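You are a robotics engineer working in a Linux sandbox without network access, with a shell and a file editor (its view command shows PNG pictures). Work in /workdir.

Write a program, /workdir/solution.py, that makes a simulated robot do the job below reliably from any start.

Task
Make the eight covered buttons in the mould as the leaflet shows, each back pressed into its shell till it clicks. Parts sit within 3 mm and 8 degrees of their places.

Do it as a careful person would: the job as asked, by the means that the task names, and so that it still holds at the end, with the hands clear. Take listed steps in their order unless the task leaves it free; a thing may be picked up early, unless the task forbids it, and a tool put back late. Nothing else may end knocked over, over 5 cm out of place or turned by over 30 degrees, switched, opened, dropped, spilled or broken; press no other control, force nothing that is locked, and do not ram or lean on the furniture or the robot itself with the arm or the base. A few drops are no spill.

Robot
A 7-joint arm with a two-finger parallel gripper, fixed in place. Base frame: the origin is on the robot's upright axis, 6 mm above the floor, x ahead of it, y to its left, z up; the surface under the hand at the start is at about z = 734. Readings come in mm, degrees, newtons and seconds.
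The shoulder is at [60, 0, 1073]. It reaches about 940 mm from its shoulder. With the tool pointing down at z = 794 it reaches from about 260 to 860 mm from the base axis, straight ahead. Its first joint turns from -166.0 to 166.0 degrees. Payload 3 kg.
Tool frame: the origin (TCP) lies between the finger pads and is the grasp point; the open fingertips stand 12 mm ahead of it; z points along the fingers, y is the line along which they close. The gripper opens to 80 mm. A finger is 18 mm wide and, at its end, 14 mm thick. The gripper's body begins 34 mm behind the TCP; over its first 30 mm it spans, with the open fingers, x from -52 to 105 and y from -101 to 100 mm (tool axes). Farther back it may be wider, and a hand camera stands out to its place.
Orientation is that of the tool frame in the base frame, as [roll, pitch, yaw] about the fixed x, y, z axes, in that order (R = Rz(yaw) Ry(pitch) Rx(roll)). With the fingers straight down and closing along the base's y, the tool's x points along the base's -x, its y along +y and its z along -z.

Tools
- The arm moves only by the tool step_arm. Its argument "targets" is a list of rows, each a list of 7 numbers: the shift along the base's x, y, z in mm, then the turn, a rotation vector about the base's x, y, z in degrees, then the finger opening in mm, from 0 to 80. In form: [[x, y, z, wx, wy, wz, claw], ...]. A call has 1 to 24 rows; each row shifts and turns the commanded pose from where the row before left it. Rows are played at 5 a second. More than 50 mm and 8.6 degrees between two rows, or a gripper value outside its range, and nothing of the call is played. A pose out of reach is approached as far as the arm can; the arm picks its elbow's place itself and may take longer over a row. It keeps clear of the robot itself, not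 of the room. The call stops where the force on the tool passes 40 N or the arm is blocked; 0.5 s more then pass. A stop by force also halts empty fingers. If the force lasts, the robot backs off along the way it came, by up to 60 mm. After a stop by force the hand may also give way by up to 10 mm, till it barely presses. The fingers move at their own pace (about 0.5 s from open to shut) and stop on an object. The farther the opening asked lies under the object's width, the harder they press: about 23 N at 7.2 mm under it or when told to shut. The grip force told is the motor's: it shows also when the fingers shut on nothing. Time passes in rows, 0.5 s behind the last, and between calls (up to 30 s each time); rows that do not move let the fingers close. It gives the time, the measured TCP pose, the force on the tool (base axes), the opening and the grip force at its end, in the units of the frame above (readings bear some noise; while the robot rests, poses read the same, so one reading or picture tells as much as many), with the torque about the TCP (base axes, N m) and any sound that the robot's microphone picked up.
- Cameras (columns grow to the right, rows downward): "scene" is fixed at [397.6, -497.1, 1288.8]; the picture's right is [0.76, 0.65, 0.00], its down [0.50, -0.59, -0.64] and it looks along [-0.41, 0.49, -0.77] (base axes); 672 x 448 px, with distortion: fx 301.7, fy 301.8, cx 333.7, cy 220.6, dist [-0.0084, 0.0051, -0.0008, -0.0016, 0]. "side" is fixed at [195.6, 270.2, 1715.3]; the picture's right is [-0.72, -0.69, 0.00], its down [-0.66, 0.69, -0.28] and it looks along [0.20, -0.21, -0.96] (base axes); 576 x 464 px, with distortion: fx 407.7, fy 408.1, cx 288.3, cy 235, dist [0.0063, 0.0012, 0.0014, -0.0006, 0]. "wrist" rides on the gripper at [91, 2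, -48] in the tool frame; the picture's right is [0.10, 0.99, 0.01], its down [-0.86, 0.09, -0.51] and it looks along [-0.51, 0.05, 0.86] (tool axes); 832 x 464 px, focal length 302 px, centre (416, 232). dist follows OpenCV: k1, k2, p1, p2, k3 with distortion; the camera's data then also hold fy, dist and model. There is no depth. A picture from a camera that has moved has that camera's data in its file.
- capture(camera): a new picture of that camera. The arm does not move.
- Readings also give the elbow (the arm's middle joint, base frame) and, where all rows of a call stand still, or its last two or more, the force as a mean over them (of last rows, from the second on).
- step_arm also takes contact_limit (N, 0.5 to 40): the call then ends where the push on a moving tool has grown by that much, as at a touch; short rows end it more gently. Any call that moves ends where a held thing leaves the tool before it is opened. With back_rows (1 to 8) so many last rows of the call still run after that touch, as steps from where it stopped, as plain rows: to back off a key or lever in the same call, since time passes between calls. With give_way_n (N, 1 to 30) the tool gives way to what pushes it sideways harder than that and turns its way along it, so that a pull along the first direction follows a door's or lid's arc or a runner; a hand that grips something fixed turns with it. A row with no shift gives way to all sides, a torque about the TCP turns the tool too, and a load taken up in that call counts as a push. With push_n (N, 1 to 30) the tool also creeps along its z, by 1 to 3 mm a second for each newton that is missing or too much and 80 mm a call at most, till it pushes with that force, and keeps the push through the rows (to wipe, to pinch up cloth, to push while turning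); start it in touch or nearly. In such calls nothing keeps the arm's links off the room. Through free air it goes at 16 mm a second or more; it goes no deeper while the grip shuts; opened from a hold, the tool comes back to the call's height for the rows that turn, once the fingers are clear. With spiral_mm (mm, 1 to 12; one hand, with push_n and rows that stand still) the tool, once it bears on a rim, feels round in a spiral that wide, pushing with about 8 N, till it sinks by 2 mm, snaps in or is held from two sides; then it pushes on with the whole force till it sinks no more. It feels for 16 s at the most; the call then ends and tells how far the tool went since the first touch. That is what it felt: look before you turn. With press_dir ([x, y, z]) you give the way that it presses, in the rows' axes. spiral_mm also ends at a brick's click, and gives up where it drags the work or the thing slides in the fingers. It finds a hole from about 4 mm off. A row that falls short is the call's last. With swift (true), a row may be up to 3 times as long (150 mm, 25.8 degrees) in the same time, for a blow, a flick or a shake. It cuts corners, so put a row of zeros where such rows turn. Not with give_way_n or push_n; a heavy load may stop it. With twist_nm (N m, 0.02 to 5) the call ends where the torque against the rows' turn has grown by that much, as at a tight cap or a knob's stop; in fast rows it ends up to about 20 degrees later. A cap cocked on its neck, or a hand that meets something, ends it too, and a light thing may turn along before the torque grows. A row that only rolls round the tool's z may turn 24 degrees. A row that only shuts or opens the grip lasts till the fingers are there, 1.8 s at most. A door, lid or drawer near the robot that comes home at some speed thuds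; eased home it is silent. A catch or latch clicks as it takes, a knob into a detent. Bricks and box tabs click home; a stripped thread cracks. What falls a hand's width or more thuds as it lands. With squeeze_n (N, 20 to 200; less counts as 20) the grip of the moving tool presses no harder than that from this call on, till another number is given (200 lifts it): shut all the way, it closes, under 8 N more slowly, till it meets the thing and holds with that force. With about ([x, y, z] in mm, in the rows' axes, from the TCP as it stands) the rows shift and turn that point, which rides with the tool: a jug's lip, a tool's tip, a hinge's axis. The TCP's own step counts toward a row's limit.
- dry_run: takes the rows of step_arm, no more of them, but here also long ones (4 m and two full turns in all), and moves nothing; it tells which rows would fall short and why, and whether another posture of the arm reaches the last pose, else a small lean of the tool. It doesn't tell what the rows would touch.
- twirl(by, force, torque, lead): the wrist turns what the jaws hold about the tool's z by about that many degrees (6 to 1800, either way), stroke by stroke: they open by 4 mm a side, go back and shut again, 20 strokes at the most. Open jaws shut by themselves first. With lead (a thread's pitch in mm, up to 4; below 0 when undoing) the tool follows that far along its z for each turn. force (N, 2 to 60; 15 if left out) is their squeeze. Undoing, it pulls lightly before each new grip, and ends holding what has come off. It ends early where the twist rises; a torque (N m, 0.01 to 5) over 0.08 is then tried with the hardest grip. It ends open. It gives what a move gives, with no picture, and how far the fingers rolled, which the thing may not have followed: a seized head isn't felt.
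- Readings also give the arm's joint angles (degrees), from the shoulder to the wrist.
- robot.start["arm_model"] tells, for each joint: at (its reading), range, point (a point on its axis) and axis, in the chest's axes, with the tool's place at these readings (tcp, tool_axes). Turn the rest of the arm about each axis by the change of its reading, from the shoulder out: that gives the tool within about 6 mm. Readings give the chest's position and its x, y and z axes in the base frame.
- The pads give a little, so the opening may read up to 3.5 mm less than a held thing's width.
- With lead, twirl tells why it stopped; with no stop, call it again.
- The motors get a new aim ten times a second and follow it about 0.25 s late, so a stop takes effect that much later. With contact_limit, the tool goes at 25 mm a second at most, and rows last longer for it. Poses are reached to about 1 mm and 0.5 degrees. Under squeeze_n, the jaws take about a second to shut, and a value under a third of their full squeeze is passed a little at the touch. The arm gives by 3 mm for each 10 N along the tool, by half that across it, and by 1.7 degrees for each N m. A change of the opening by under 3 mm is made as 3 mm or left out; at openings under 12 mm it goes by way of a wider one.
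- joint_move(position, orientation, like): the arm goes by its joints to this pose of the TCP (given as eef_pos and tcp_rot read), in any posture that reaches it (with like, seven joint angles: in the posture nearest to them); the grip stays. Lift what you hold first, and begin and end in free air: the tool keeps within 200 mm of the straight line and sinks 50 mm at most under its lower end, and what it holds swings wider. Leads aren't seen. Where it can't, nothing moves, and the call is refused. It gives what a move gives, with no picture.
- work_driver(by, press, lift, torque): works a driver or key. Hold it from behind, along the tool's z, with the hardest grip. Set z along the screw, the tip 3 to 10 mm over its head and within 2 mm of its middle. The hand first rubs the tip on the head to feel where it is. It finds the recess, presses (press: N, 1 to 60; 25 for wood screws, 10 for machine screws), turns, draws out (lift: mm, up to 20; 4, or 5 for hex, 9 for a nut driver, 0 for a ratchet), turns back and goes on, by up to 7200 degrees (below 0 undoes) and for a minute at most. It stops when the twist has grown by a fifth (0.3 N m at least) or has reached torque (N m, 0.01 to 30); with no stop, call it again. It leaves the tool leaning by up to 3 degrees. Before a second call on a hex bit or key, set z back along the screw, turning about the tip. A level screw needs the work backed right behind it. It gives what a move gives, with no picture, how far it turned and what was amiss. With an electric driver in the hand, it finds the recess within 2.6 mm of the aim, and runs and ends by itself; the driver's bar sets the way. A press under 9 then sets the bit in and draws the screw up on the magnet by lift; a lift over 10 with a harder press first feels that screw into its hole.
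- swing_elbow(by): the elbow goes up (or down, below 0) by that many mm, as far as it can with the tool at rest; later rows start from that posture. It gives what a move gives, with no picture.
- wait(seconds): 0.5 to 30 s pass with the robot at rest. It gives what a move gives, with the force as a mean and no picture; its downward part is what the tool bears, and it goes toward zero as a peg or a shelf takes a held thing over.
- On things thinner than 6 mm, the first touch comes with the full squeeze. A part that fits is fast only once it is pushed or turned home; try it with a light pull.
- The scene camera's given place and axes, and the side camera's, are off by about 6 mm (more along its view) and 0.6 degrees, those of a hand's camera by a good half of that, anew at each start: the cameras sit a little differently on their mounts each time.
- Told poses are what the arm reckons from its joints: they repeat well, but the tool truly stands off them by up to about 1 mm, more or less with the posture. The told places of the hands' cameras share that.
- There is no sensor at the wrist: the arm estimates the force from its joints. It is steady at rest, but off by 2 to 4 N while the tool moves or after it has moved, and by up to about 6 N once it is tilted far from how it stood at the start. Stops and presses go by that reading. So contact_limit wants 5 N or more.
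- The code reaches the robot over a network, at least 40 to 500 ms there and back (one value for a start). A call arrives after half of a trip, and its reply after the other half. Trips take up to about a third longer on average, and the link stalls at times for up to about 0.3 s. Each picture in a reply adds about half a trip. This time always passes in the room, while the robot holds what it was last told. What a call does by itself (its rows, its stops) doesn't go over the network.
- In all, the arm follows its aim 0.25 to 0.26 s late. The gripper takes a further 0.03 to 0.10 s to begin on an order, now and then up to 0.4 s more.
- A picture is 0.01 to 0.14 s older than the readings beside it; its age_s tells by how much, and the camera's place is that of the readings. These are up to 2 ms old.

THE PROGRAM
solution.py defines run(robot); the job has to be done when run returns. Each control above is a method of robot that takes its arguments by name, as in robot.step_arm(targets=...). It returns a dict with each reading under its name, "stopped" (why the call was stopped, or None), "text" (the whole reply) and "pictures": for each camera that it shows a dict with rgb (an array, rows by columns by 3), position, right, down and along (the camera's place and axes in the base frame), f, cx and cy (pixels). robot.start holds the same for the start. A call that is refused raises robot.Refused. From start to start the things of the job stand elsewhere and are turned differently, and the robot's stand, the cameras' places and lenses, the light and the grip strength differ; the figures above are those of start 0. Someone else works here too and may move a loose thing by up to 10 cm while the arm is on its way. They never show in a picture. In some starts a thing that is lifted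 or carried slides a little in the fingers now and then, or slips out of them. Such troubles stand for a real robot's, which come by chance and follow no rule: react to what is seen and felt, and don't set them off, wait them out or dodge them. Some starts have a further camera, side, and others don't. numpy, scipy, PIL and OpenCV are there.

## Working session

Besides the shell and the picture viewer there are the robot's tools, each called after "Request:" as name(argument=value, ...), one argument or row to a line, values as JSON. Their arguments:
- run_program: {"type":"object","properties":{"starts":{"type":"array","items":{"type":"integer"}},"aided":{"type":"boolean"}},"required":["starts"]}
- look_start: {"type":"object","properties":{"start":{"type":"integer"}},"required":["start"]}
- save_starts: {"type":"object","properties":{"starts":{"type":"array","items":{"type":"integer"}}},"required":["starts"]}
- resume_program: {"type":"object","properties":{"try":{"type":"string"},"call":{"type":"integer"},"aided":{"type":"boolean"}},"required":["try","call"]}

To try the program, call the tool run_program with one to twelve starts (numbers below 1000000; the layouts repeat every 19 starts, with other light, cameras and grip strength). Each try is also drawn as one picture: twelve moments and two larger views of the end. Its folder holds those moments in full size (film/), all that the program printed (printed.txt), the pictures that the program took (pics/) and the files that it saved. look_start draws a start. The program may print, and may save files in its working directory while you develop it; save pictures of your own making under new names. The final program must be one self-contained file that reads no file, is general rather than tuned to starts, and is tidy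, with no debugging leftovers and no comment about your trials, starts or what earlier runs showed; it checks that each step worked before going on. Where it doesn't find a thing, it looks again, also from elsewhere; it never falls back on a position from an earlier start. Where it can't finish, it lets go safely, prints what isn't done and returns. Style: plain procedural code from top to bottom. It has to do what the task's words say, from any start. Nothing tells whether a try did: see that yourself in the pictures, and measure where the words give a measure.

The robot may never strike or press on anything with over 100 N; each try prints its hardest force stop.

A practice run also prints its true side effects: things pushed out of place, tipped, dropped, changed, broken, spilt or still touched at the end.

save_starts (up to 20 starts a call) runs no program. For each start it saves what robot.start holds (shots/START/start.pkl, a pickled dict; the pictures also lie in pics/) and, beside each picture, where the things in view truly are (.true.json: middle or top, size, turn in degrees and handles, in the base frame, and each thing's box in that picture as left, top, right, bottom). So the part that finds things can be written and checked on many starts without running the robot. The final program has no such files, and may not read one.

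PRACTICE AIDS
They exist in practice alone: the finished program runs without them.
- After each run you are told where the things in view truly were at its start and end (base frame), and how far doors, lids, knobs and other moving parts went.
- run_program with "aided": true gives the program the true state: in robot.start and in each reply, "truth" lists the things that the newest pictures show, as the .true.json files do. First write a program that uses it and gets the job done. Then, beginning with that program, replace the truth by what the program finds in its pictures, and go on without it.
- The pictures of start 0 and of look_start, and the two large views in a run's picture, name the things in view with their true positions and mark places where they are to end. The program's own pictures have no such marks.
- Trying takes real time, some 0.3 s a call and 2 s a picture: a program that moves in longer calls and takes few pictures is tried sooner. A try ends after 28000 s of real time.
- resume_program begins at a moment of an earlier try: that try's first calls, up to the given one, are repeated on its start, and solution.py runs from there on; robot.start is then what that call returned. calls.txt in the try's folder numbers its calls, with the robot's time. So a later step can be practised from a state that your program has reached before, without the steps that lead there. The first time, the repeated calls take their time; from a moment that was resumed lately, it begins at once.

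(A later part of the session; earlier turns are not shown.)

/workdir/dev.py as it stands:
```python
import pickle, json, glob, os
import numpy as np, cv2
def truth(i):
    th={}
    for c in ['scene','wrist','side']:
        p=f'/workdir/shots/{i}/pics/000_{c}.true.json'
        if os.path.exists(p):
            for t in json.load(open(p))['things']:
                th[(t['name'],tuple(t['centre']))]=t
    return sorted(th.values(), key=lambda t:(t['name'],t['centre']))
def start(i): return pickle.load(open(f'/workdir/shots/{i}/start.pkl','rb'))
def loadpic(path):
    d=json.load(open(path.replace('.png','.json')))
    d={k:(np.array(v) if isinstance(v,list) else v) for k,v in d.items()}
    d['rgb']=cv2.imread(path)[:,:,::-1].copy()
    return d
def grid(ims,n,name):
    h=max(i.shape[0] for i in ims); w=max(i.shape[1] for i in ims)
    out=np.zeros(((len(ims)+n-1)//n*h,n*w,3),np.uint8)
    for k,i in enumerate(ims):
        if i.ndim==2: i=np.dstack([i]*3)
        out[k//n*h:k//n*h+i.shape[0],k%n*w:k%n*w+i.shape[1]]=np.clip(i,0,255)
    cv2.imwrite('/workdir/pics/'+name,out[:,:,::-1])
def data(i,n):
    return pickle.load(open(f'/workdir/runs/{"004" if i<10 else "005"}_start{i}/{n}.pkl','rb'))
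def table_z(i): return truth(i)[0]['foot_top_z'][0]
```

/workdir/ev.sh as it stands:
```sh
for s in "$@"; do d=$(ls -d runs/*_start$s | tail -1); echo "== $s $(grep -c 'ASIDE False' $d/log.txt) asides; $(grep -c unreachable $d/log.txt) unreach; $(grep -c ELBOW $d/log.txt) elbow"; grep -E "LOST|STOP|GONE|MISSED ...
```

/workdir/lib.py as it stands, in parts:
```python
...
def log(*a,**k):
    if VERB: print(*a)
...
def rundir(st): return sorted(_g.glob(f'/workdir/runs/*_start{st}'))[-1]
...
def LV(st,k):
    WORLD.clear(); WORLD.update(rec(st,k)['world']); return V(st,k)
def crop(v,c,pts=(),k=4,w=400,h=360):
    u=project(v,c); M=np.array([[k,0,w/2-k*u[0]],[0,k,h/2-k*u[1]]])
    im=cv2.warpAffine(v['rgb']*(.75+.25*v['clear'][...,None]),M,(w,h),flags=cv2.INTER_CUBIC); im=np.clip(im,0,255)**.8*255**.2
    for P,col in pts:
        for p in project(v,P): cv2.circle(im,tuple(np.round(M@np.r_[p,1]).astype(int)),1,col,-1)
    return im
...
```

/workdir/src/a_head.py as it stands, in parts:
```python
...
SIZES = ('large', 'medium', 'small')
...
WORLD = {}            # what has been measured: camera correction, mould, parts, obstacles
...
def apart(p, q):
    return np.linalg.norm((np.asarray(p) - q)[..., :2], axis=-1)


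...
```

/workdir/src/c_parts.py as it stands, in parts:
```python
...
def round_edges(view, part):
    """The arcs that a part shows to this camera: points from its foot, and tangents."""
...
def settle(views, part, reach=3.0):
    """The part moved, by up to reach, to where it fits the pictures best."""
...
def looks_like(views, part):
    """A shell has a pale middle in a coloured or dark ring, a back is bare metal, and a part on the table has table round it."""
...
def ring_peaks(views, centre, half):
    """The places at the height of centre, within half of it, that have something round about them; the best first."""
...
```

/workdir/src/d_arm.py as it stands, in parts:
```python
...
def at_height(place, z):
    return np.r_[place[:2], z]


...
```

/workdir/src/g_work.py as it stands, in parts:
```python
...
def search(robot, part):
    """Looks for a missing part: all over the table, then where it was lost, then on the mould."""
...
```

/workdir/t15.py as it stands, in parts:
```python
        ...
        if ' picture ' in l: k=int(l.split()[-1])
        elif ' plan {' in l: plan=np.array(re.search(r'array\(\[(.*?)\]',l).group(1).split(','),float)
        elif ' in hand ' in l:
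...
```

Request:
run_program(
  starts=[134,135,136,137,138,139,140,141],
  aided=true,
)

```text
start 134: the program ran to its end; ended at 594 s after 405 calls; force stops 0; side effects: none; picture: runs/019_start134/film.png
truly, at the start (base frame, mm): large button shell middle [225.0, 649.0, 745.0], turned -80.0 degrees; medium button shell middle [322.0, 602.0, 745.0], turned -68.0 degrees; large button shell middle [254.0, 494.0, 745.0], turned -75.0 degrees; small button shell middle [231.0, 709.0, 745.0], turned -65.0 degrees; medium button shell middle [255.0, 592.0, 745.0], turned -73.0 degrees; small button shell middle [82.0, 539.0, 745.0], turned -25.0 degrees; medium button shell middle [187.0, 416.0, 745.0], turned -70.0 degrees; large button shell middle [604.0, 282.0, 745.0], turned 71.0 degrees; large button back middle [441.0, 125.0, 747.0], turned 28.0 degrees; medium button back middle [427.0, 660.0, 747.0], turned -142.0 degrees; large button back middle [201.0, 361.0, 747.0], turned 108.0 degrees; small button back middle [542.0, 268.0, 747.0], turned 88.0 degrees; medium button back middle [401.0, 76.0, 747.0], turned 0.0 degrees; small button back middle [520.0, 167.0, 747.0], turned 3.0 degrees; medium button back middle [506.0, 235.0, 747.0], turned 25.0 degrees; large button back middle [584.0, 351.0, 747.0], turned 151.0 degrees
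truly, at the end (base frame, mm): large button shell middle [424.0, 424.0, 758.0], turned -119.0 degrees; medium button shell middle [313.0, 480.0, 758.0], turned -92.0 degrees; large button shell middle [357.0, 513.0, 758.0], turned -123.0 degrees; small button shell middle [458.0, 380.0, 758.0], turned -102.0 degrees; medium button shell middle [391.0, 469.0, 758.0], turned -101.0 degrees; small button shell middle [346.0, 435.0, 758.0], turned -152.0 degrees; medium button shell middle [380.0, 391.0, 758.0], turned 143.0 degrees; large button shell middle [413.0, 347.0, 758.0], turned 98.0 degrees; large button back middle [413.0, 347.0, 767.0], turned -53.0 degrees; medium button back middle [391.0, 469.0, 767.0], turned -53.0 degrees; large button back middle [357.0, 513.0, 767.0], turned 128.0 degrees; small button back middle [458.0, 380.0, 767.0], turned 127.0 degrees; medium button back middle [380.0, 391.0, 767.0], turned -53.0 degrees; small button back middle [346.0, 435.0, 767.0], turned 128.0 degrees; medium button back middle [313.0, 480.0, 767.0], turned 127.0 degrees; large button back middle [424.0, 424.0, 767.0], turned -53.0 degrees
All eight buttons are made; each back clicked.

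start 135: the program ran to its end; ended at 797 s after 492 calls; force stops 0; side effects: ts cone tipped; ts cone tipped; ts cone was pushed out of place; ts cone was pushed out of place; picture: runs/019_start135/film.png
truly, at the start (base frame, mm): large button shell middle [429.0, -124.0, 751.0], turned -122.0 degrees; medium button shell middle [307.0, -538.0, 751.0], turned -100.0 degrees; large button shell middle [538.0, -59.0, 751.0], turned -116.0 degrees; small button shell middle [304.0, -107.0, 751.0], turned -168.0 degrees; medium button shell middle [545.0, -261.0, 751.0], turned -107.0 degrees; small button shell middle [601.0, -67.0, 751.0], turned 44.0 degrees; medium button shell middle [695.0, -104.0, 751.0], turned -161.0 degrees; large button shell middle [586.0, -220.0, 751.0], turned -84.0 degrees; large button back middle [392.0, 15.0, 753.0], turned -107.0 degrees; medium button back middle [419.0, -461.0, 753.0], turned -34.0 degrees; large button back middle [221.0, -341.0, 753.0], turned 54.0 degrees; small button back middle [266.0, -517.0, 753.0], turned -127.0 degrees; medium button back middle [186.0, -386.0, 753.0], turned 56.0 degrees; small button back middle [125.0, -448.0, 753.0], turned -58.0 degrees; medium button back middle [301.0, -165.0, 753.0], turned -161.0 degrees; large button back middle [283.0, -429.0, 753.0], turned -80.0 degrees
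truly, at the end (base frame, mm): large button shell middle [412.0, -333.0, 764.0], turned -146.0 degrees; medium button shell middle [370.0, -299.0, 764.0], turned 57.0 degrees; large button shell middle [336.0, -342.0, 764.0], turned -149.0 degrees; small button shell middle [403.0, -258.0, 764.0], turned 97.0 degrees; medium button shell middle [446.0, -290.0, 764.0], turned -66.0 degrees; small button shell middle [378.0, -376.0, 764.0], turned 11.0 degrees; medium button shell middle [437.0, -215.0, 764.0], turned 130.0 degrees; large button shell middle [479.0, -248.0, 764.0], turned -16.0 degrees; large button back middle [412.0, -333.0, 772.0], turned -128.0 degrees; medium button back middle [437.0, -215.0, 772.0], turned 52.0 degrees; large button back middle [336.0, -342.0, 772.0], turned 52.0 degrees; small button back middle [378.0, -376.0, 772.0], turned -128.0 degrees; medium button back middle [370.0, -299.0, 772.0], turned 52.0 degrees; small button back middle [403.0, -258.0, 772.0], turned 52.0 degrees; medium button back middle [446.0, -290.0, 772.0], turned -128.0 degrees; large button back middle [479.0, -248.0, 772.0], turned 51.0 degrees
All eight buttons are made; each back clicked.

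start 136: the program ran to its end; ended at 745 s after 469 calls; force stops 0; side effects: none; picture: runs/019_start136/film.png
truly, at the start (base frame, mm): large button shell middle [380.0, 677.0, 740.0], turned -16.0 degrees; medium button shell middle [226.0, 557.0, 740.0], turned -51.0 degrees; large button shell middle [597.0, 425.0, 740.0], turned -17.0 degrees; small button shell middle [661.0, 291.0, 740.0], turned -49.0 degrees; medium button shell middle [202.0, 448.0, 740.0], turned 58.0 degrees; small button shell middle [142.0, 549.0, 740.0], turned -84.0 degrees; medium button shell middle [350.0, 381.0, 740.0], turned -16.0 degrees; large button shell middle [581.0, 225.0, 740.0], turned -77.0 degrees; large button back middle [638.0, 336.0, 742.0], turned -61.0 degrees; medium button back middle [254.0, 627.0, 742.0], turned -34.0 degrees; large button back middle [172.0, 508.0, 742.0], turned 125.0 degrees; small button back middle [336.0, 321.0, 742.0], turned -25.0 degrees; medium button back middle [526.0, 206.0, 742.0], turned -51.0 degrees; small button back middle [316.0, 608.0, 742.0], turned -178.0 degrees; medium button back middle [260.0, 733.0, 742.0], turned 34.0 degrees; large button back middle [548.0, 117.0, 742.0], turned -21.0 degrees
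truly, at the end (base frame, mm): large button shell middle [404.0, 520.0, 754.0], turned 32.0 degrees; medium button shell middle [428.0, 396.0, 754.0], turned -84.0 degrees; large button shell middle [463.0, 352.0, 754.0], turned 30.0 degrees; small button shell middle [507.0, 386.0, 754.0], turned -48.0 degrees; medium button shell middle [438.0, 475.0, 754.0], turned -75.0 degrees; small button shell middle [393.0, 441.0, 754.0], turned 108.0 degrees; medium button shell middle [360.0, 486.0, 754.0], turned -19.0 degrees; large button shell middle [472.0, 431.0, 754.0], turned -14.0 degrees; large button back middle [404.0, 520.0, 762.0], turned -52.0 degrees; medium button back middle [428.0, 396.0, 762.0], turned -52.0 degrees; large button back middle [472.0, 431.0, 762.0], turned 128.0 degrees; small button back middle [393.0, 441.0, 762.0], turned -52.0 degrees; medium button back middle [360.0, 486.0, 762.0], turned -52.0 degrees; small button back middle [507.0, 386.0, 762.0], turned 128.0 degrees; medium button back middle [438.0, 475.0, 762.0], turned -52.0 degrees; large button back middle [463.0, 352.0, 762.0], turned 127.0 degrees
All eight buttons are made; each back clicked.

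start 137: the program ran to its end; ended at 706 s after 511 calls; force stops 0; side effects: none; picture: runs/019_start137/film.png
truly, at the start (base frame, mm): large button shell middle [530.0, -247.0, 750.0], turned -103.0 degrees; medium button shell middle [351.0, -30.0, 750.0], turned -93.0 degrees; large button shell middle [471.0, -252.0, 750.0], turned 18.0 degrees; small button shell middle [542.0, 250.0, 750.0], turned -140.0 degrees; medium button shell middle [356.0, 108.0, 750.0], turned -137.0 degrees; small button shell middle [433.0, 173.0, 750.0], turned -114.0 degrees; medium button shell middle [432.0, 334.0, 750.0], turned -101.0 degrees; large button shell middle [648.0, 319.0, 750.0], turned -30.0 degrees; large button back middle [457.0, 244.0, 752.0], turned -116.0 degrees; medium button back middle [380.0, 255.0, 752.0], turned -31.0 degrees; large button back middle [301.0, -152.0, 752.0], turned 128.0 degrees; small button back middle [310.0, 26.0, 752.0], turned 95.0 degrees; medium button back middle [524.0, 210.0, 752.0], turned -164.0 degrees; small button back middle [642.0, 229.0, 752.0], turned 33.0 degrees; medium button back middle [603.0, -16.0, 752.0], turned 86.0 degrees; large button back middle [576.0, -216.0, 752.0], turned 35.0 degrees
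truly, at the end (base frame, mm): large button shell middle [511.0, -1.0, 763.0], turned -95.0 degrees; medium button shell middle [523.0, 55.0, 763.0], turned -88.0 degrees; large button shell middle [446.0, -44.0, 763.0], turned 172.0 degrees; small button shell middle [468.0, 66.0, 763.0], turned -177.0 degrees; medium button shell middle [479.0, 120.0, 763.0], turned 102.0 degrees; small button shell middle [501.0, -54.0, 763.0], turned -169.0 degrees; medium button shell middle [457.0, 11.0, 763.0], turned -147.0 degrees; large button shell middle [533.0, 109.0, 763.0], turned -80.0 degrees; large button back middle [511.0, -1.0, 772.0], turned -101.0 degrees; medium button back middle [457.0, 11.0, 772.0], turned -101.0 degrees; large button back middle [446.0, -44.0, 772.0], turned -101.0 degrees; small button back middle [501.0, -54.0, 772.0], turned 79.0 degrees; medium button back middle [479.0, 120.0, 772.0], turned -101.0 degrees; small button back middle [468.0, 66.0, 772.0], turned 79.0 degrees; medium button back middle [523.0, 55.0, 772.0], turned 79.0 degrees; large button back middle [533.0, 109.0, 772.0], turned 80.0 degrees
All eight buttons are made; each back clicked.

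start 138: the program ran to its end; ended at 674 s after 492 calls; force stops 0; side effects: none; picture: runs/019_start138/film.png
truly, at the start (base frame, mm): large button shell middle [286.0, 488.0, 741.0], turned -43.0 degrees; medium button shell middle [217.0, 540.0, 741.0], turned -27.0 degrees; large button shell middle [283.0, 706.0, 741.0], turned -95.0 degrees; small button shell middle [218.0, 631.0, 741.0], turned -65.0 degrees; medium button shell middle [212.0, 484.0, 741.0], turned -82.0 degrees; small button shell middle [421.0, 579.0, 741.0], turned 161.0 degrees; medium button shell middle [346.0, 615.0, 741.0], turned -27.0 degrees; large button shell middle [358.0, 680.0, 741.0], turned -91.0 degrees; large button back middle [654.0, 188.0, 743.0], turned 98.0 degrees; medium button back middle [570.0, 365.0, 743.0], turned 148.0 degrees; large button back middle [327.0, 285.0, 743.0], turned -99.0 degrees; small button back middle [452.0, 164.0, 743.0], turned -180.0 degrees; medium button back middle [449.0, 107.0, 743.0], turned 97.0 degrees; small button back middle [364.0, 332.0, 743.0], turned 91.0 degrees; medium button back middle [570.0, 178.0, 743.0], turned -126.0 degrees; large button back middle [595.0, 292.0, 743.0], turned -68.0 degrees
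truly, at the end (base frame, mm): large button shell middle [394.0, 495.0, 755.0], turned -81.0 degrees; medium button shell middle [423.0, 447.0, 755.0], turned -66.0 degrees; large button shell middle [452.0, 398.0, 755.0], turned -149.0 degrees; small button shell middle [481.0, 351.0, 755.0], turned -104.0 degrees; medium button shell middle [347.0, 465.0, 755.0], turned 139.0 degrees; small button shell middle [376.0, 417.0, 755.0], turned -149.0 degrees; medium button shell middle [405.0, 370.0, 755.0], turned -61.0 degrees; large button shell middle [433.0, 322.0, 755.0], turned -64.0 degrees; large button back middle [452.0, 398.0, 763.0], turned -58.0 degrees; medium button back middle [423.0, 447.0, 763.0], turned 121.0 degrees; large button back middle [433.0, 322.0, 763.0], turned -58.0 degrees; small button back middle [481.0, 351.0, 763.0], turned -59.0 degrees; medium button back middle [405.0, 370.0, 763.0], turned -59.0 degrees; small button back middle [376.0, 417.0, 763.0], turned 122.0 degrees; medium button back middle [347.0, 465.0, 763.0], turned -59.0 degrees; large button back middle [394.0, 495.0, 763.0], turned -59.0 degrees
All eight buttons are made; each back clicked.

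start 139: the program ran to its end; ended at 568 s after 399 calls; force stops 0; side effects: none; picture: runs/019_start139/film.png
truly, at the start (base frame, mm): large button shell middle [311.0, 191.0, 742.0], turned 40.0 degrees; medium button shell middle [531.0, 269.0, 742.0], turned -57.0 degrees; large button shell middle [625.0, 202.0, 742.0], turned -94.0 degrees; small button shell middle [327.0, -156.0, 742.0], turned -102.0 degrees; medium button shell middle [398.0, 212.0, 742.0], turned -53.0 degrees; small button shell middle [272.0, 333.0, 742.0], turned -92.0 degrees; medium button shell middle [445.0, 304.0, 742.0], turned -108.0 degrees; large button shell middle [496.0, -131.0, 742.0], turned -54.0 degrees; large button back middle [374.0, 305.0, 743.0], turned -165.0 degrees; medium button back middle [411.0, -36.0, 743.0], turned -127.0 degrees; large button back middle [290.0, -82.0, 743.0], turned 103.0 degrees; small button back middle [588.0, 351.0, 743.0], turned 53.0 degrees; medium button back middle [357.0, 166.0, 743.0], turned 116.0 degrees; small button back middle [310.0, -192.0, 743.0], turned 39.0 degrees; medium button back middle [505.0, -217.0, 743.0], turned 174.0 degrees; large button back middle [587.0, -30.0, 743.0], turned 157.0 degrees
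truly, at the end (base frame, mm): large button shell middle [508.0, 187.0, 755.0], turned -96.0 degrees; medium button shell middle [443.0, 80.0, 755.0], turned -87.0 degrees; large button shell middle [438.0, 24.0, 755.0], turned -52.0 degrees; small button shell middle [446.0, 135.0, 755.0], turned -101.0 degrees; medium button shell middle [503.0, 131.0, 755.0], turned -17.0 degrees; small button shell middle [494.0, 19.0, 755.0], turned 175.0 degrees; medium button shell middle [452.0, 192.0, 755.0], turned -148.0 degrees; large button shell middle [499.0, 75.0, 755.0], turned -43.0 degrees; large button back middle [499.0, 75.0, 764.0], turned 85.0 degrees; medium button back middle [443.0, 80.0, 764.0], turned -95.0 degrees; large button back middle [438.0, 24.0, 764.0], turned -94.0 degrees; small button back middle [494.0, 19.0, 764.0], turned 85.0 degrees; medium button back middle [452.0, 192.0, 764.0], turned 86.0 degrees; small button back middle [446.0, 135.0, 764.0], turned -94.0 degrees; medium button back middle [503.0, 131.0, 764.0], turned -95.0 degrees; large button back middle [508.0, 187.0, 764.0], turned -94.0 degrees
All eight buttons are made; each back clicked.

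start 140: the program ran to its end; ended at 725 s after 486 calls; force stops 0; side effects: none; picture: runs/019_start140/film.png
truly, at the start (base frame, mm): large button shell middle [562.0, 303.0, 749.0], turned -96.0 degrees; medium button shell middle [357.0, 216.0, 749.0], turned -62.0 degrees; large button shell middle [329.0, 4.0, 749.0], turned -102.0 degrees; small button shell middle [575.0, 244.0, 749.0], turned -106.0 degrees; medium button shell middle [412.0, 268.0, 749.0], turned -76.0 degrees; small button shell middle [392.0, -243.0, 749.0], turned 170.0 degrees; medium button shell middle [534.0, -130.0, 749.0], turned -66.0 degrees; large button shell middle [533.0, -182.0, 749.0], turned -81.0 degrees; large button back middle [622.0, 200.0, 751.0], turned -99.0 degrees; medium button back middle [388.0, 15.0, 751.0], turned 154.0 degrees; large button back middle [355.0, 340.0, 751.0], turned 24.0 degrees; small button back middle [279.0, -111.0, 751.0], turned -179.0 degrees; medium button back middle [370.0, -75.0, 751.0], turned 164.0 degrees; small button back middle [607.0, -112.0, 751.0], turned 133.0 degrees; medium button back middle [575.0, 381.0, 751.0], turned -167.0 degrees; large button back middle [461.0, 223.0, 751.0], turned 33.0 degrees
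truly, at the end (base frame, mm): large button shell middle [464.0, -27.0, 763.0], turned -125.0 degrees; medium button shell middle [528.0, 87.0, 763.0], turned 173.0 degrees; large button shell middle [532.0, 147.0, 763.0], turned -103.0 degrees; small button shell middle [523.0, -30.0, 763.0], turned -70.0 degrees; medium button shell middle [473.0, 149.0, 763.0], turned -114.0 degrees; small button shell middle [470.0, 90.0, 763.0], turned -160.0 degrees; medium button shell middle [467.0, 32.0, 763.0], turned -54.0 degrees; large button shell middle [526.0, 29.0, 763.0], turned -93.0 degrees; large button back middle [532.0, 147.0, 772.0], turned -93.0 degrees; medium button back middle [473.0, 149.0, 772.0], turned 87.0 degrees; large button back middle [464.0, -27.0, 772.0], turned -92.0 degrees; small button back middle [523.0, -30.0, 772.0], turned -93.0 degrees; medium button back middle [467.0, 32.0, 772.0], turned 87.0 degrees; small button back middle [470.0, 90.0, 772.0], turned -93.0 degrees; medium button back middle [528.0, 87.0, 772.0], turned -93.0 degrees; large button back middle [526.0, 29.0, 772.0], turned 87.0 degrees
All eight buttons are made; each back clicked.

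start 141: the program ran to its end; ended at 1058 s after 681 calls; force stops 9, the hardest at 102 N; side effects: none; picture: runs/019_start141/film.png
truly, at the start (base frame, mm): large button shell middle [448.0, 309.0, 749.0], turned -66.0 degrees; medium button shell middle [518.0, 265.0, 749.0], turned -104.0 degrees; large button shell middle [372.0, 322.0, 749.0], turned -107.0 degrees; small button shell middle [289.0, 226.0, 749.0], turned -102.0 degrees; medium button shell middle [503.0, 314.0, 749.0], turned -130.0 degrees; small button shell middle [330.0, 217.0, 749.0], turned 121.0 degrees; medium button shell middle [281.0, 325.0, 749.0], turned -85.0 degrees; large button shell middle [573.0, 321.0, 749.0], turned 7.0 degrees; large button back middle [359.0, -17.0, 751.0], turned 3.0 degrees; medium button back middle [301.0, -114.0, 751.0], turned -61.0 degrees; large button back middle [245.0, 363.0, 751.0], turned -172.0 degrees; small button back middle [263.0, -24.0, 751.0], turned 158.0 degrees; medium button back middle [552.0, -32.0, 751.0], turned 22.0 degrees; small button back middle [471.0, -57.0, 751.0], turned 16.0 degrees; medium button back middle [516.0, -204.0, 751.0], turned -140.0 degrees; large button back middle [345.0, -156.0, 751.0], turned -8.0 degrees
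truly, at the end (base frame, mm): large button shell middle [455.0, 208.0, 762.0], turned -71.0 degrees; medium button shell middle [401.0, 203.0, 762.0], turned -69.0 degrees; large button shell middle [416.0, 40.0, 762.0], turned -144.0 degrees; small button shell middle [470.0, 46.0, 762.0], turned 144.0 degrees; medium button shell middle [411.0, 95.0, 762.0], turned -175.0 degrees; small button shell middle [405.0, 149.0, 762.0], turned 41.0 degrees; medium button shell middle [460.0, 154.0, 762.0], turned 161.0 degrees; large button shell middle [465.0, 100.0, 762.0], turned 52.0 degrees; large button back middle [465.0, 100.0, 771.0], turned 96.0 degrees; medium button back middle [411.0, 95.0, 771.0], turned 96.0 degrees; large button back middle [455.0, 208.0, 771.0], turned 96.0 degrees; small button back middle [355.0, -39.0, 750.0], turned -126.0 degrees; medium button back middle [401.0, 203.0, 771.0], turned 96.0 degrees; small button back middle [405.0, 149.0, 771.0], turned 96.0 degrees; medium button back middle [460.0, 154.0, 771.0], turned 96.0 degrees; large button back middle [416.0, 40.0, 771.0], turned 92.0 degrees
Not done: the small back at x 471, y 45 is not pressed home.
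```

```bash
cd /workdir && N=45 sh ev.sh 134 135 136 137 138 139 140 141; grep -h plan runs/019_start135/log.txt | cut -c1-170
```

```text
== 134 2 asides; 0 unreach; 0 elbow
== 135 4 asides; 6 unreach; 1 elbow
498 GONE
578 GONE
578 SEARCH medium back
== 136 4 asides; 0 unreach; 0 elbow
627 GONE
627 SEARCH small back
== 137 4 asides; 0 unreach; 0 elbow
505 LOST small back
506 MISSED
568 GONE
568 SEARCH small back
664 SQUARE UP
== 138 3 asides; 0 unreach; 0 elbow
260 press {'z': 775.8, 'firm': True, 'clicked': False} 774.2986473799263
== 139 2 asides; 0 unreach; 0 elbow
== 140 5 asides; 0 unreach; 0 elbow
614 GONE
614 SEARCH small back
== 141 5 asides; 0 unreach; 3 elbow
527 ASIDE True 2.7
590    move [394.4 -70.8 812.3 -41.7  32. ] 0.0 e [-106.    37.4    0.4] [0.5, 1.8, 0.9] 0.0 {'stopped in row 2': 'the held thing left the tool; the commanded pose is now
590 LOST small back
590 LOST small back
619 SEARCH small back
645 GONE
645 SEARCH small back
680    move [394.4 -70.8 812.3   2.   22. ] 0.0 e [-3.6  1.6  0. ] [0.5, 0.1, 0.0] 0.0 {'stopped in row 3': 'the held thing left the tool; the commanded pose is now the m
680 LOST small back
680 LOST small back
680 SEARCH small back
787 SEARCH small back
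848 ('STRAY', 'small back', array([386.12,  15.09, 755.41]), array([-8.61, 83.1 ,  0.  ]), 78.0, 0.48075151443481445, 0.3004112580650225)
885    move [397.   17.7 771.5 430.  -10. ] 17.5 e [ 1.  -0.6  4.1] [-0.7, -0.5, 3.4] 17.5  STOP stopped in row 3: the force on the tool passed its limit at 85 N (the rea
886    move [397.   17.7 753.5  69.8  -9. ] 17.5 e [ 1.1 -0.8 22. ] [-0.4, 0.2, 4.2] 17.4  STOP stopped in row 2: the force on the tool changed by as much as was asked; t
887 MISSED
892    move [398.6  22.1 772.9 409.    0. ] 24.0 e [-0.3 -0.7  2.5] [1.2, -1.0, -0.2] 23.7  STOP stopped in row 3: the force on the tool passed its limit at 42 N (the rea
893    move [398.6  22.1 754.9  50.1  -0.7] 24.0 e [-0.1 -0.8 20.1] [0.6, 0.3, 0.6] 23.7  STOP stopped in row 2: the force on the tool changed by as much as was asked; th
894 MISSED
900    move [398.9  23.1 770.4 406.  -10. ] 24.0 e [2.8 1.7 6.2] [0.7, -1.7, 0.5] 23.7  STOP stopped in row 3: the force on the tool passed its limit at 64 N (the reading
901    move [398.9  23.1 752.4  46.4  -9.6] 24.0 e [ 3.2  1.2 24. ] [1.2, -0.3, 1.0] 23.7  STOP stopped in row 2: the force on the tool changed by as much as was asked; t
902 MISSED
936    move [398.8  24.8 773.9 400.    0. ] 24.0 e [-0.9 -0.7  1.2] [1.0, 0.1, 0.2] 24.2  STOP stopped in row 3: the force on the tool passed its limit at 46 N (the readi
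937    move [398.8  24.8 755.9  40.2  -0.4] 24.0 e [-0.9 -0.8 19.2] [0.0, -0.2, 0.1] 24.1  STOP stopped in row 3: the force on the tool changed by as much as was asked; t
938 MISSED
945    move [399.   23.8 771.1 408.  -10. ] 24.0 e [-1.  -0.8  4.7] [1.1, 0.7, 0.7] 24.2  STOP stopped in row 3: the force on the tool passed its limit at 79 N (the readi
946    move [399.   23.8 753.1  47.   -8. ] 24.0 e [-1.  -0.7 22.7] [0.7, 0.2, 2.2] 23.7  STOP stopped in row 3: the force on the tool changed by as much as was asked; th
947 MISSED
953    move [400.5  23.7 769.2 412.  -10. ] 24.0 e [-0.5 -0.6  7.4] [0.3, 0.7, 0.4] 24.2  STOP stopped in row 3: the force on the tool passed its limit at 97 N (the readi
954    move [400.5  23.7 751.2  51.5  -9.9] 24.0 e [-0.6 -0.2 25.4] [1.6, 0.7, 1.4] 24.2  STOP stopped in row 3: the force on the tool changed by as much as was asked; th
955 MISSED
962    move [401.2  25.5 768.1 407.  -10. ] 23.8 e [-0.6 -1.   9.2] [-0.2, 1.0, 0.3] 24.2  STOP stopped in row 3: the force on the tool passed its limit at 102 N (the rea
963    move [401.2  25.5 750.1  47.9  -9.9] 23.8 e [-0.  -1.1 26.3] [0.9, 0.5, 0.4] 24.1  STOP stopped in row 2: the force on the tool changed by as much as was asked; th
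964 MISSED
971    move [401.2  25.5 768.1 407.  -10. ] 23.8 e [1.  0.4 8.7] [0.5, -0.1, 1.3] 24.2  STOP stopped in row 3: the force on the tool passed its limit at 102 N (the readin
972    move [401.2  25.5 750.1  47.  -10.2] 23.8 e [ 1.4  0.4 26.5] [0.4, -0.1, 1.7] 24.1  STOP stopped in row 1: the force on the tool changed by as much as was asked; t
973 MISSED
980    move [401.8  26.2 768.2 392.  -10. ] 24.0 e [-0.7 -1.7  8.3] [0.4, 0.9, 0.2] 24.2  STOP stopped in row 3: the force on the tool passed its limit at 45 N (the readi
981    move [401.8  26.2 750.2  33.7 -10.1] 24.0 e [-0.6 -1.9 26.2] [1.0, 0.4, 0.2] 24.1  STOP stopped in row 2: the force on the tool changed by as much as was asked; th
982 MISSED
1011 SQUARE UP
54 plan {'pose': array([537.7, -57.8, 762.5,  40. ,   0. ]), 'width': 43.4, 'direct': True, 'cost': 0.0, 'gap': 20, 'room': 76.3}
66 plan {'pose': array([537.8, -57.8, 762.5,  40. ,   0. ]), 'width': 43.4, 'direct': True, 'cost': -20.0, 'gap': 20, 'room': 76.3}
84 plan {'pose': array([ 428.3, -122.9,  762.5,   30. ,    0. ]), 'width': 43.4, 'direct': True, 'cost': 0.0, 'gap': 16.8, 'room': 47.6}
88 plan {'pose': array([ 428.4, -122.7,  762.5,   30. ,    0. ]), 'width': 43.4, 'direct': True, 'cost': -20.0, 'gap': 17.0, 'room': 47.5}
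106 plan {'pose': array([ 585.4, -219. ,  762.5,  320. ,    0. ]), 'width': 43.4, 'direct': True, 'cost': 2.9, 'gap': 4.8, 'room': 41.3}
110 plan {'pose': array([ 586.5, -219.3,  762.5,  320. ,    0. ]), 'width': 43.4, 'direct': True, 'cost': -17.3, 'gap': 5.2, 'room': 40.3}
127 plan {'pose': array([ 307.6, -537.3,  762.5,  210. ,    0. ]), 'width': 37.8, 'direct': True, 'cost': 5.6, 'gap': 5.5, 'room': 11.0}
138 plan {'pose': array([ 307.5, -537.7,  762.5,  210. ,    0. ]), 'width': 37.8, 'direct': True, 'cost': -14.3, 'gap': 5.3, 'room': 10.9}
163 plan {'pose': array([ 693.5, -103.1,  762.5,   75. ,    0. ]), 'width': 37.8, 'direct': True, 'cost': 2.5, 'gap': 20, 'room': 10.4}
171 plan {'pose': array([ 694.2, -103.3,  762.5,   75. ,    0. ]), 'width': 37.8, 'direct': True, 'cost': -17.6, 'gap': 20, 'room': 10.6}
190 plan {'pose': array([ 544.8, -260.5,  762.5,  325. ,    0. ]), 'width': 37.8, 'direct': True, 'cost': 1.3, 'gap': 20, 'room': 36.4}
193 plan {'pose': array([ 545.1, -260.7,  762.5,  325. ,    0. ]), 'width': 37.8, 'direct': True, 'cost': -18.7, 'gap': 20, 'room': 36.1}
210 plan {'pose': array([ 304. , -106.8,  761.9,  140. ,  -10. ]), 'width': 32.2, 'direct': False, 'cost': 70.5, 'gap': 16.8, 'room': 3.5}
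216 plan {'pose': array([ 303.7, -106.7,  761.9,  140. ,  -10. ]), 'width': 32.2, 'direct': False, 'cost': 51.5, 'gap': 17.1, 'room': 3.2}
241 plan {'pose': array([ 370.5, -163.3,  762.5,  115.6,    0. ]), 'width': 32.2, 'direct': True, 'cost': -18.1, 'gap': 20, 'room': 58.9}
243 plan {'pose': array([ 370. , -163.4,  762.5,  100. ,    0. ]), 'width': 32.2, 'direct': True, 'cost': -18.4, 'gap': 20, 'room': 40.4}
261 plan {'pose': array([599.6, -66.6, 762.5,  40. ,   0. ]), 'width': 32.2, 'direct': True, 'cost': 0.3, 'gap': 20, 'room': 34.2}
265 plan {'pose': array([599.9, -66.5, 762.5,  40. ,   0. ]), 'width': 32.2, 'direct': True, 'cost': -19.7, 'gap': 20, 'room': 33.9}
298 plan {'pose': array([ 220.9, -340.1,  763.8,   56. ,    0. ]), 'width': 12.0, 'direct': True, 'cost': 2.2, 'gap': 20, 'room': 23.1}
303 plan {'pose': array([ 220.6, -339.9,  763.8,   58. ,    0. ]), 'width': 12.0, 'direct': True, 'cost': -17.7, 'gap': 20, 'room': 22.2}
332 plan {'pose': array([393.5,  14.5, 765.2, 141. , -10. ]), 'width': 21, 'direct': False, 'cost': 73.1, 'gap': 20, 'room': -2.9}
347 plan {'pose': array([393.2,  13.9, 765.2, 141. , -10. ]), 'width': 21, 'direct': False, 'cost': 50.2, 'gap': 20, 'room': -2.8}
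372 plan {'pose': array([ 461.9,  -43.6,  763.8, -226.6,    0. ]), 'width': 12.0, 'direct': True, 'cost': -18.1, 'gap': 20, 'room': 77.6}
374 plan {'pose': array([462.1, -43.6, 763.8,  58. ,   0. ]), 'width': 12.0, 'direct': True, 'cost': 1.0, 'gap': 20, 'room': 26.6}
378 plan {'pose': array([462. , -42.8, 763.8,  66. ,   0. ]), 'width': 12.0, 'direct': True, 'cost': -18.7, 'gap': 20, 'room': 24.6}
408 plan {'pose': array([ 283.5, -428.1,  763.8,  280. ,    0. ]), 'width': 12.0, 'direct': True, 'cost': 1.4, 'gap': 20, 'room': 73.1}
413 plan {'pose': array([ 283.8, -428.5,  763.8,  282. ,    0. ]), 'width': 12.0, 'direct': True, 'cost': -18.7, 'gap': 20, 'room': 71.1}
444 plan {'pose': array([ 186.3, -385.1,  763.8,   54. ,    0. ]), 'width': 12.0, 'direct': True, 'cost': 2.3, 'gap': 20, 'room': 23.6}
448 plan {'pose': array([ 185.8, -385.1,  763.8,   60. ,    0. ]), 'width': 12.0, 'direct': True, 'cost': -17.5, 'gap': 20, 'room': 22.1}
478 plan {'pose': array([ 300.6, -164. ,  763.8,  122. ,    0. ]), 'width': 21, 'direct': False, 'cost': 70.7, 'gap': 20, 'room': 13.3}
482 plan {'pose': array([ 301.4, -166.9,  766.7,  289. ,   32. ]), 'width': 21, 'direct': False, 'cost': 84.1, 'gap': 20, 'room': -4.9}
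509 plan {'pose': array([ 419.5, -459.9,  763.8,  319. ,    0. ]), 'width': 13.2, 'direct': True, 'cost': 40.2, 'gap': 20, 'room': -7.1}
517 plan {'pose': array([ 419.9, -460.2,  763.8,  316. ,    0. ]), 'width': 14.5, 'direct': True, 'cost': 22.7, 'gap': 20, 'room': -7.1}
547 plan {'pose': array([  74. , -751.4,  765.2,  249. ,  -10. ]), 'width': 21, 'direct': False, 'cost': 243.5, 'gap': 20, 'room': -32.8}
610 plan {'pose': array([ 301.9, -167. ,  766.7,  290. ,   32. ]), 'width': 21, 'direct': False, 'cost': 81.4, 'gap': 20, 'room': -4.6}
618 plan {'pose': array([ 301.8, -167.4,  766.7,  290. ,   32. ]), 'width': 21, 'direct': False, 'cost': 60.6, 'gap': 20, 'room': -4.4}
642 plan {'pose': array([ 338.9, -199.9,  763.8,  108.2,    0. ]), 'width': 12.0, 'direct': True, 'cost': 1.9, 'gap': 20, 'room': 47.2}
648 plan {'pose': array([ 338.3, -199.8,  763.8,   22. ,    0. ]), 'width': 12.0, 'direct': True, 'cost': 0.9, 'gap': 20, 'room': 26.0}
652 plan {'pose': array([ 338.4, -199.8,  763.8,   18. ,    0. ]), 'width': 12.0, 'direct': True, 'cost': -19.3, 'gap': 20, 'room': 27.9}
681 plan {'pose': array([ 124.7, -447.3,  763.8,  210. ,    0. ]), 'width': 21, 'direct': False, 'cost': 29.1, 'gap': 20, 'room': 10.4}
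688 plan {'pose': array([ 124.7, -447.3,  763.8,  212. ,    0. ]), 'width': 21, 'direct': False, 'cost': 9.0, 'gap': 20, 'room': 10.6}
713 plan {'pose': array([ 183.9, -399. ,  763.8, -138.8,    0. ]), 'width': 12.0, 'direct': True, 'cost': -17.1, 'gap': 20, 'room': 28.5}
715 plan {'pose': array([ 184.3, -398.7,  763.8,  308. ,    0. ]), 'width': 12.0, 'direct': True, 'cost': 2.3, 'gap': 20, 'room': 10.6}
720 plan {'pose': array([ 184.8, -398.7,  763.8,  312. ,    0. ]), 'width': 12.0, 'direct': True, 'cost': -17.9, 'gap': 20, 'room': 11.1}
745 plan {'pose': array([ 266.3, -515.9,  763.8,   54. ,    0. ]), 'width': 12.0, 'direct': True, 'cost': 1.4, 'gap': 20, 'room': 42.1}
749 plan {'pose': array([ 266.3, -515.5,  763.8,   56. ,    0. ]), 'width': 12.0, 'direct': True, 'cost': -18.5, 'gap': 20, 'room': 38.6}
```

View /workdir/runs/019_start135/film.png

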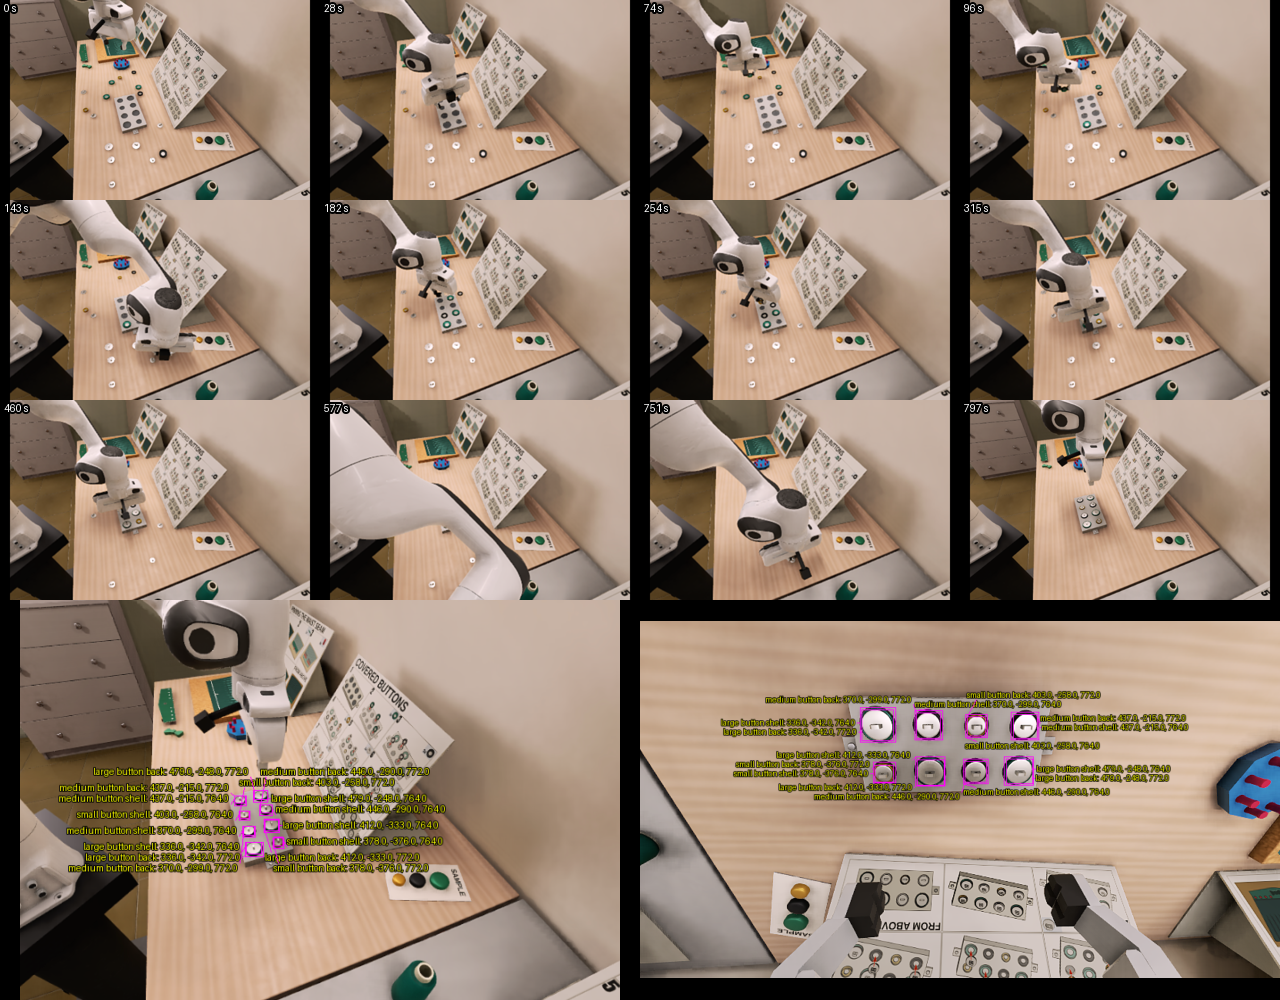

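```bash
cd /workdir && grep -h "stock" runs/019_start135/log.txt | awk '{print}' | grep -E " 0\.4[0-9]? | 0\.5[0-9]? " | cut -c1-170; cat > t16.py <<'EOF'
from lib import *
import sys,re
ims=[]
for st in map(int,sys.argv[1:]):
    L=open(rundir(st)+'/log.txt').read().split('\n'); k=0
    for i,l in enumerate(L):
        if ' picture ' in l: k=int(l.split()[-1])
        elif ' plan {' in l: plan=np.array(re.search(r'array\(\[(.*?)\]',l).group(1).split(','),float)
        elif 'GONE' in l:
            v=LV(st,k); t=min(v['truth'],key=lambda t:apart(t['centre'],plan[:3]),default=None)
            if not t: continue
            size,_,kind=t['name'].split(); f=settle([v],dict(kind=kind,size=SIZES.index(size),at=at_height(np.array(t['centre']),WORLD['foot'][2]),lean=np.zeros(3)))
            like=looks_like([v],f); pk=ring_peaks([v],at_height(plan[:3],WORLD['foot'][2]),110)
            print(st,k,plan,t['name'],t['centre'],t['tilt'],f['at'],round(f['score'],2),like,f.get('dbg'),'peak',apart(pk,f['at']).min().round(1) if len(pk) else None)
            ims.append(crop(v,f['at'],[(f['at']+round_edges(v,f)[0][::2],(255,0,0))],w=300,h=300,k=3))
grid(ims,4,'t.png')
EOF
python3 t16.py 135 136 137 140 141
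```

```text
54 stock shell 0 [537.72 -57.77 745.97] [-45. 266.   0.] 0.0 0.76 [3.83 0.43 0.24 1.  ]
54 stock shell 0 [ 428.32 -122.92  745.97] [-90. 147.   0.] 0.0 0.76 [4.79 0.42 0.25 1.  ]
54 stock shell 0 [ 585.42 -219.02  745.97] [ 93. 170.   0.] 0.0 0.75 [3.73 0.41 0.21 0.97]
54 stock back 2 [ 266.47 -515.92  745.97] [  27. -261.    0.] 52.0 0.52 [0.77 0.93 0.8  1.  ]
54 stock back 1 [ 419.47 -459.92  745.97] [ 112. -122.    0.] 144.0 0.49 [0.78 0.9  0.74 1.  ]
54 stock back 1 [  74.02 -751.37  745.97] [  23. -565.    0.] 134.0 0.41 [0.97 0.89 0.48 0.42]
601 stock back 2 [ 266.32 -515.92  745.97] [  27. -261.    0.] 54.0 0.54 [0.74 0.93 0.81 1.  ]
135 52 [ 301.4 -166.9  766.7  289.    32. ] medium button back [301.0, -165.0, 753.0] 0 [ 300.85 -164.7   745.97] 0.52 True [0.99 0.87 0.47 1.  ] peak 1.0
135 55 [  74.  -751.4  765.2  249.   -10. ] small button back [266.0, -517.0, 753.0] 0 [ 262.4  -520.6   745.97] 0.0 False None peak 210.5
136 58 [ 364.6  344.9  753.  -121.3    0. ] small button back [365.0, 345.0, 742.0] 0 [364.85 345.   735.22] 0.62 True [0.69 0.85 0.5  1.  ] peak 5.1
137 62 [ 493.7 -342.5  763.1  335.     0. ] small button shell [501.0, -55.0, 763.0] 0 [497.4  -58.6  745.34] 0.0 False None peak 250.4
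140 60 [697.2 214.4 763.  310.  -10. ] large button shell [532.0, 147.0, 763.0] 0 [535.15 146.55 743.85] 0.03 False None peak 130.3
141 68 [330.6 -41.7 764.6 360.   22. ] small button back [330.0, -42.0, 751.0] 0 [330.75 -41.7  744.3 ] 0.7 False [1.12 0.87 0.3  1.  ] peak 0.1
```

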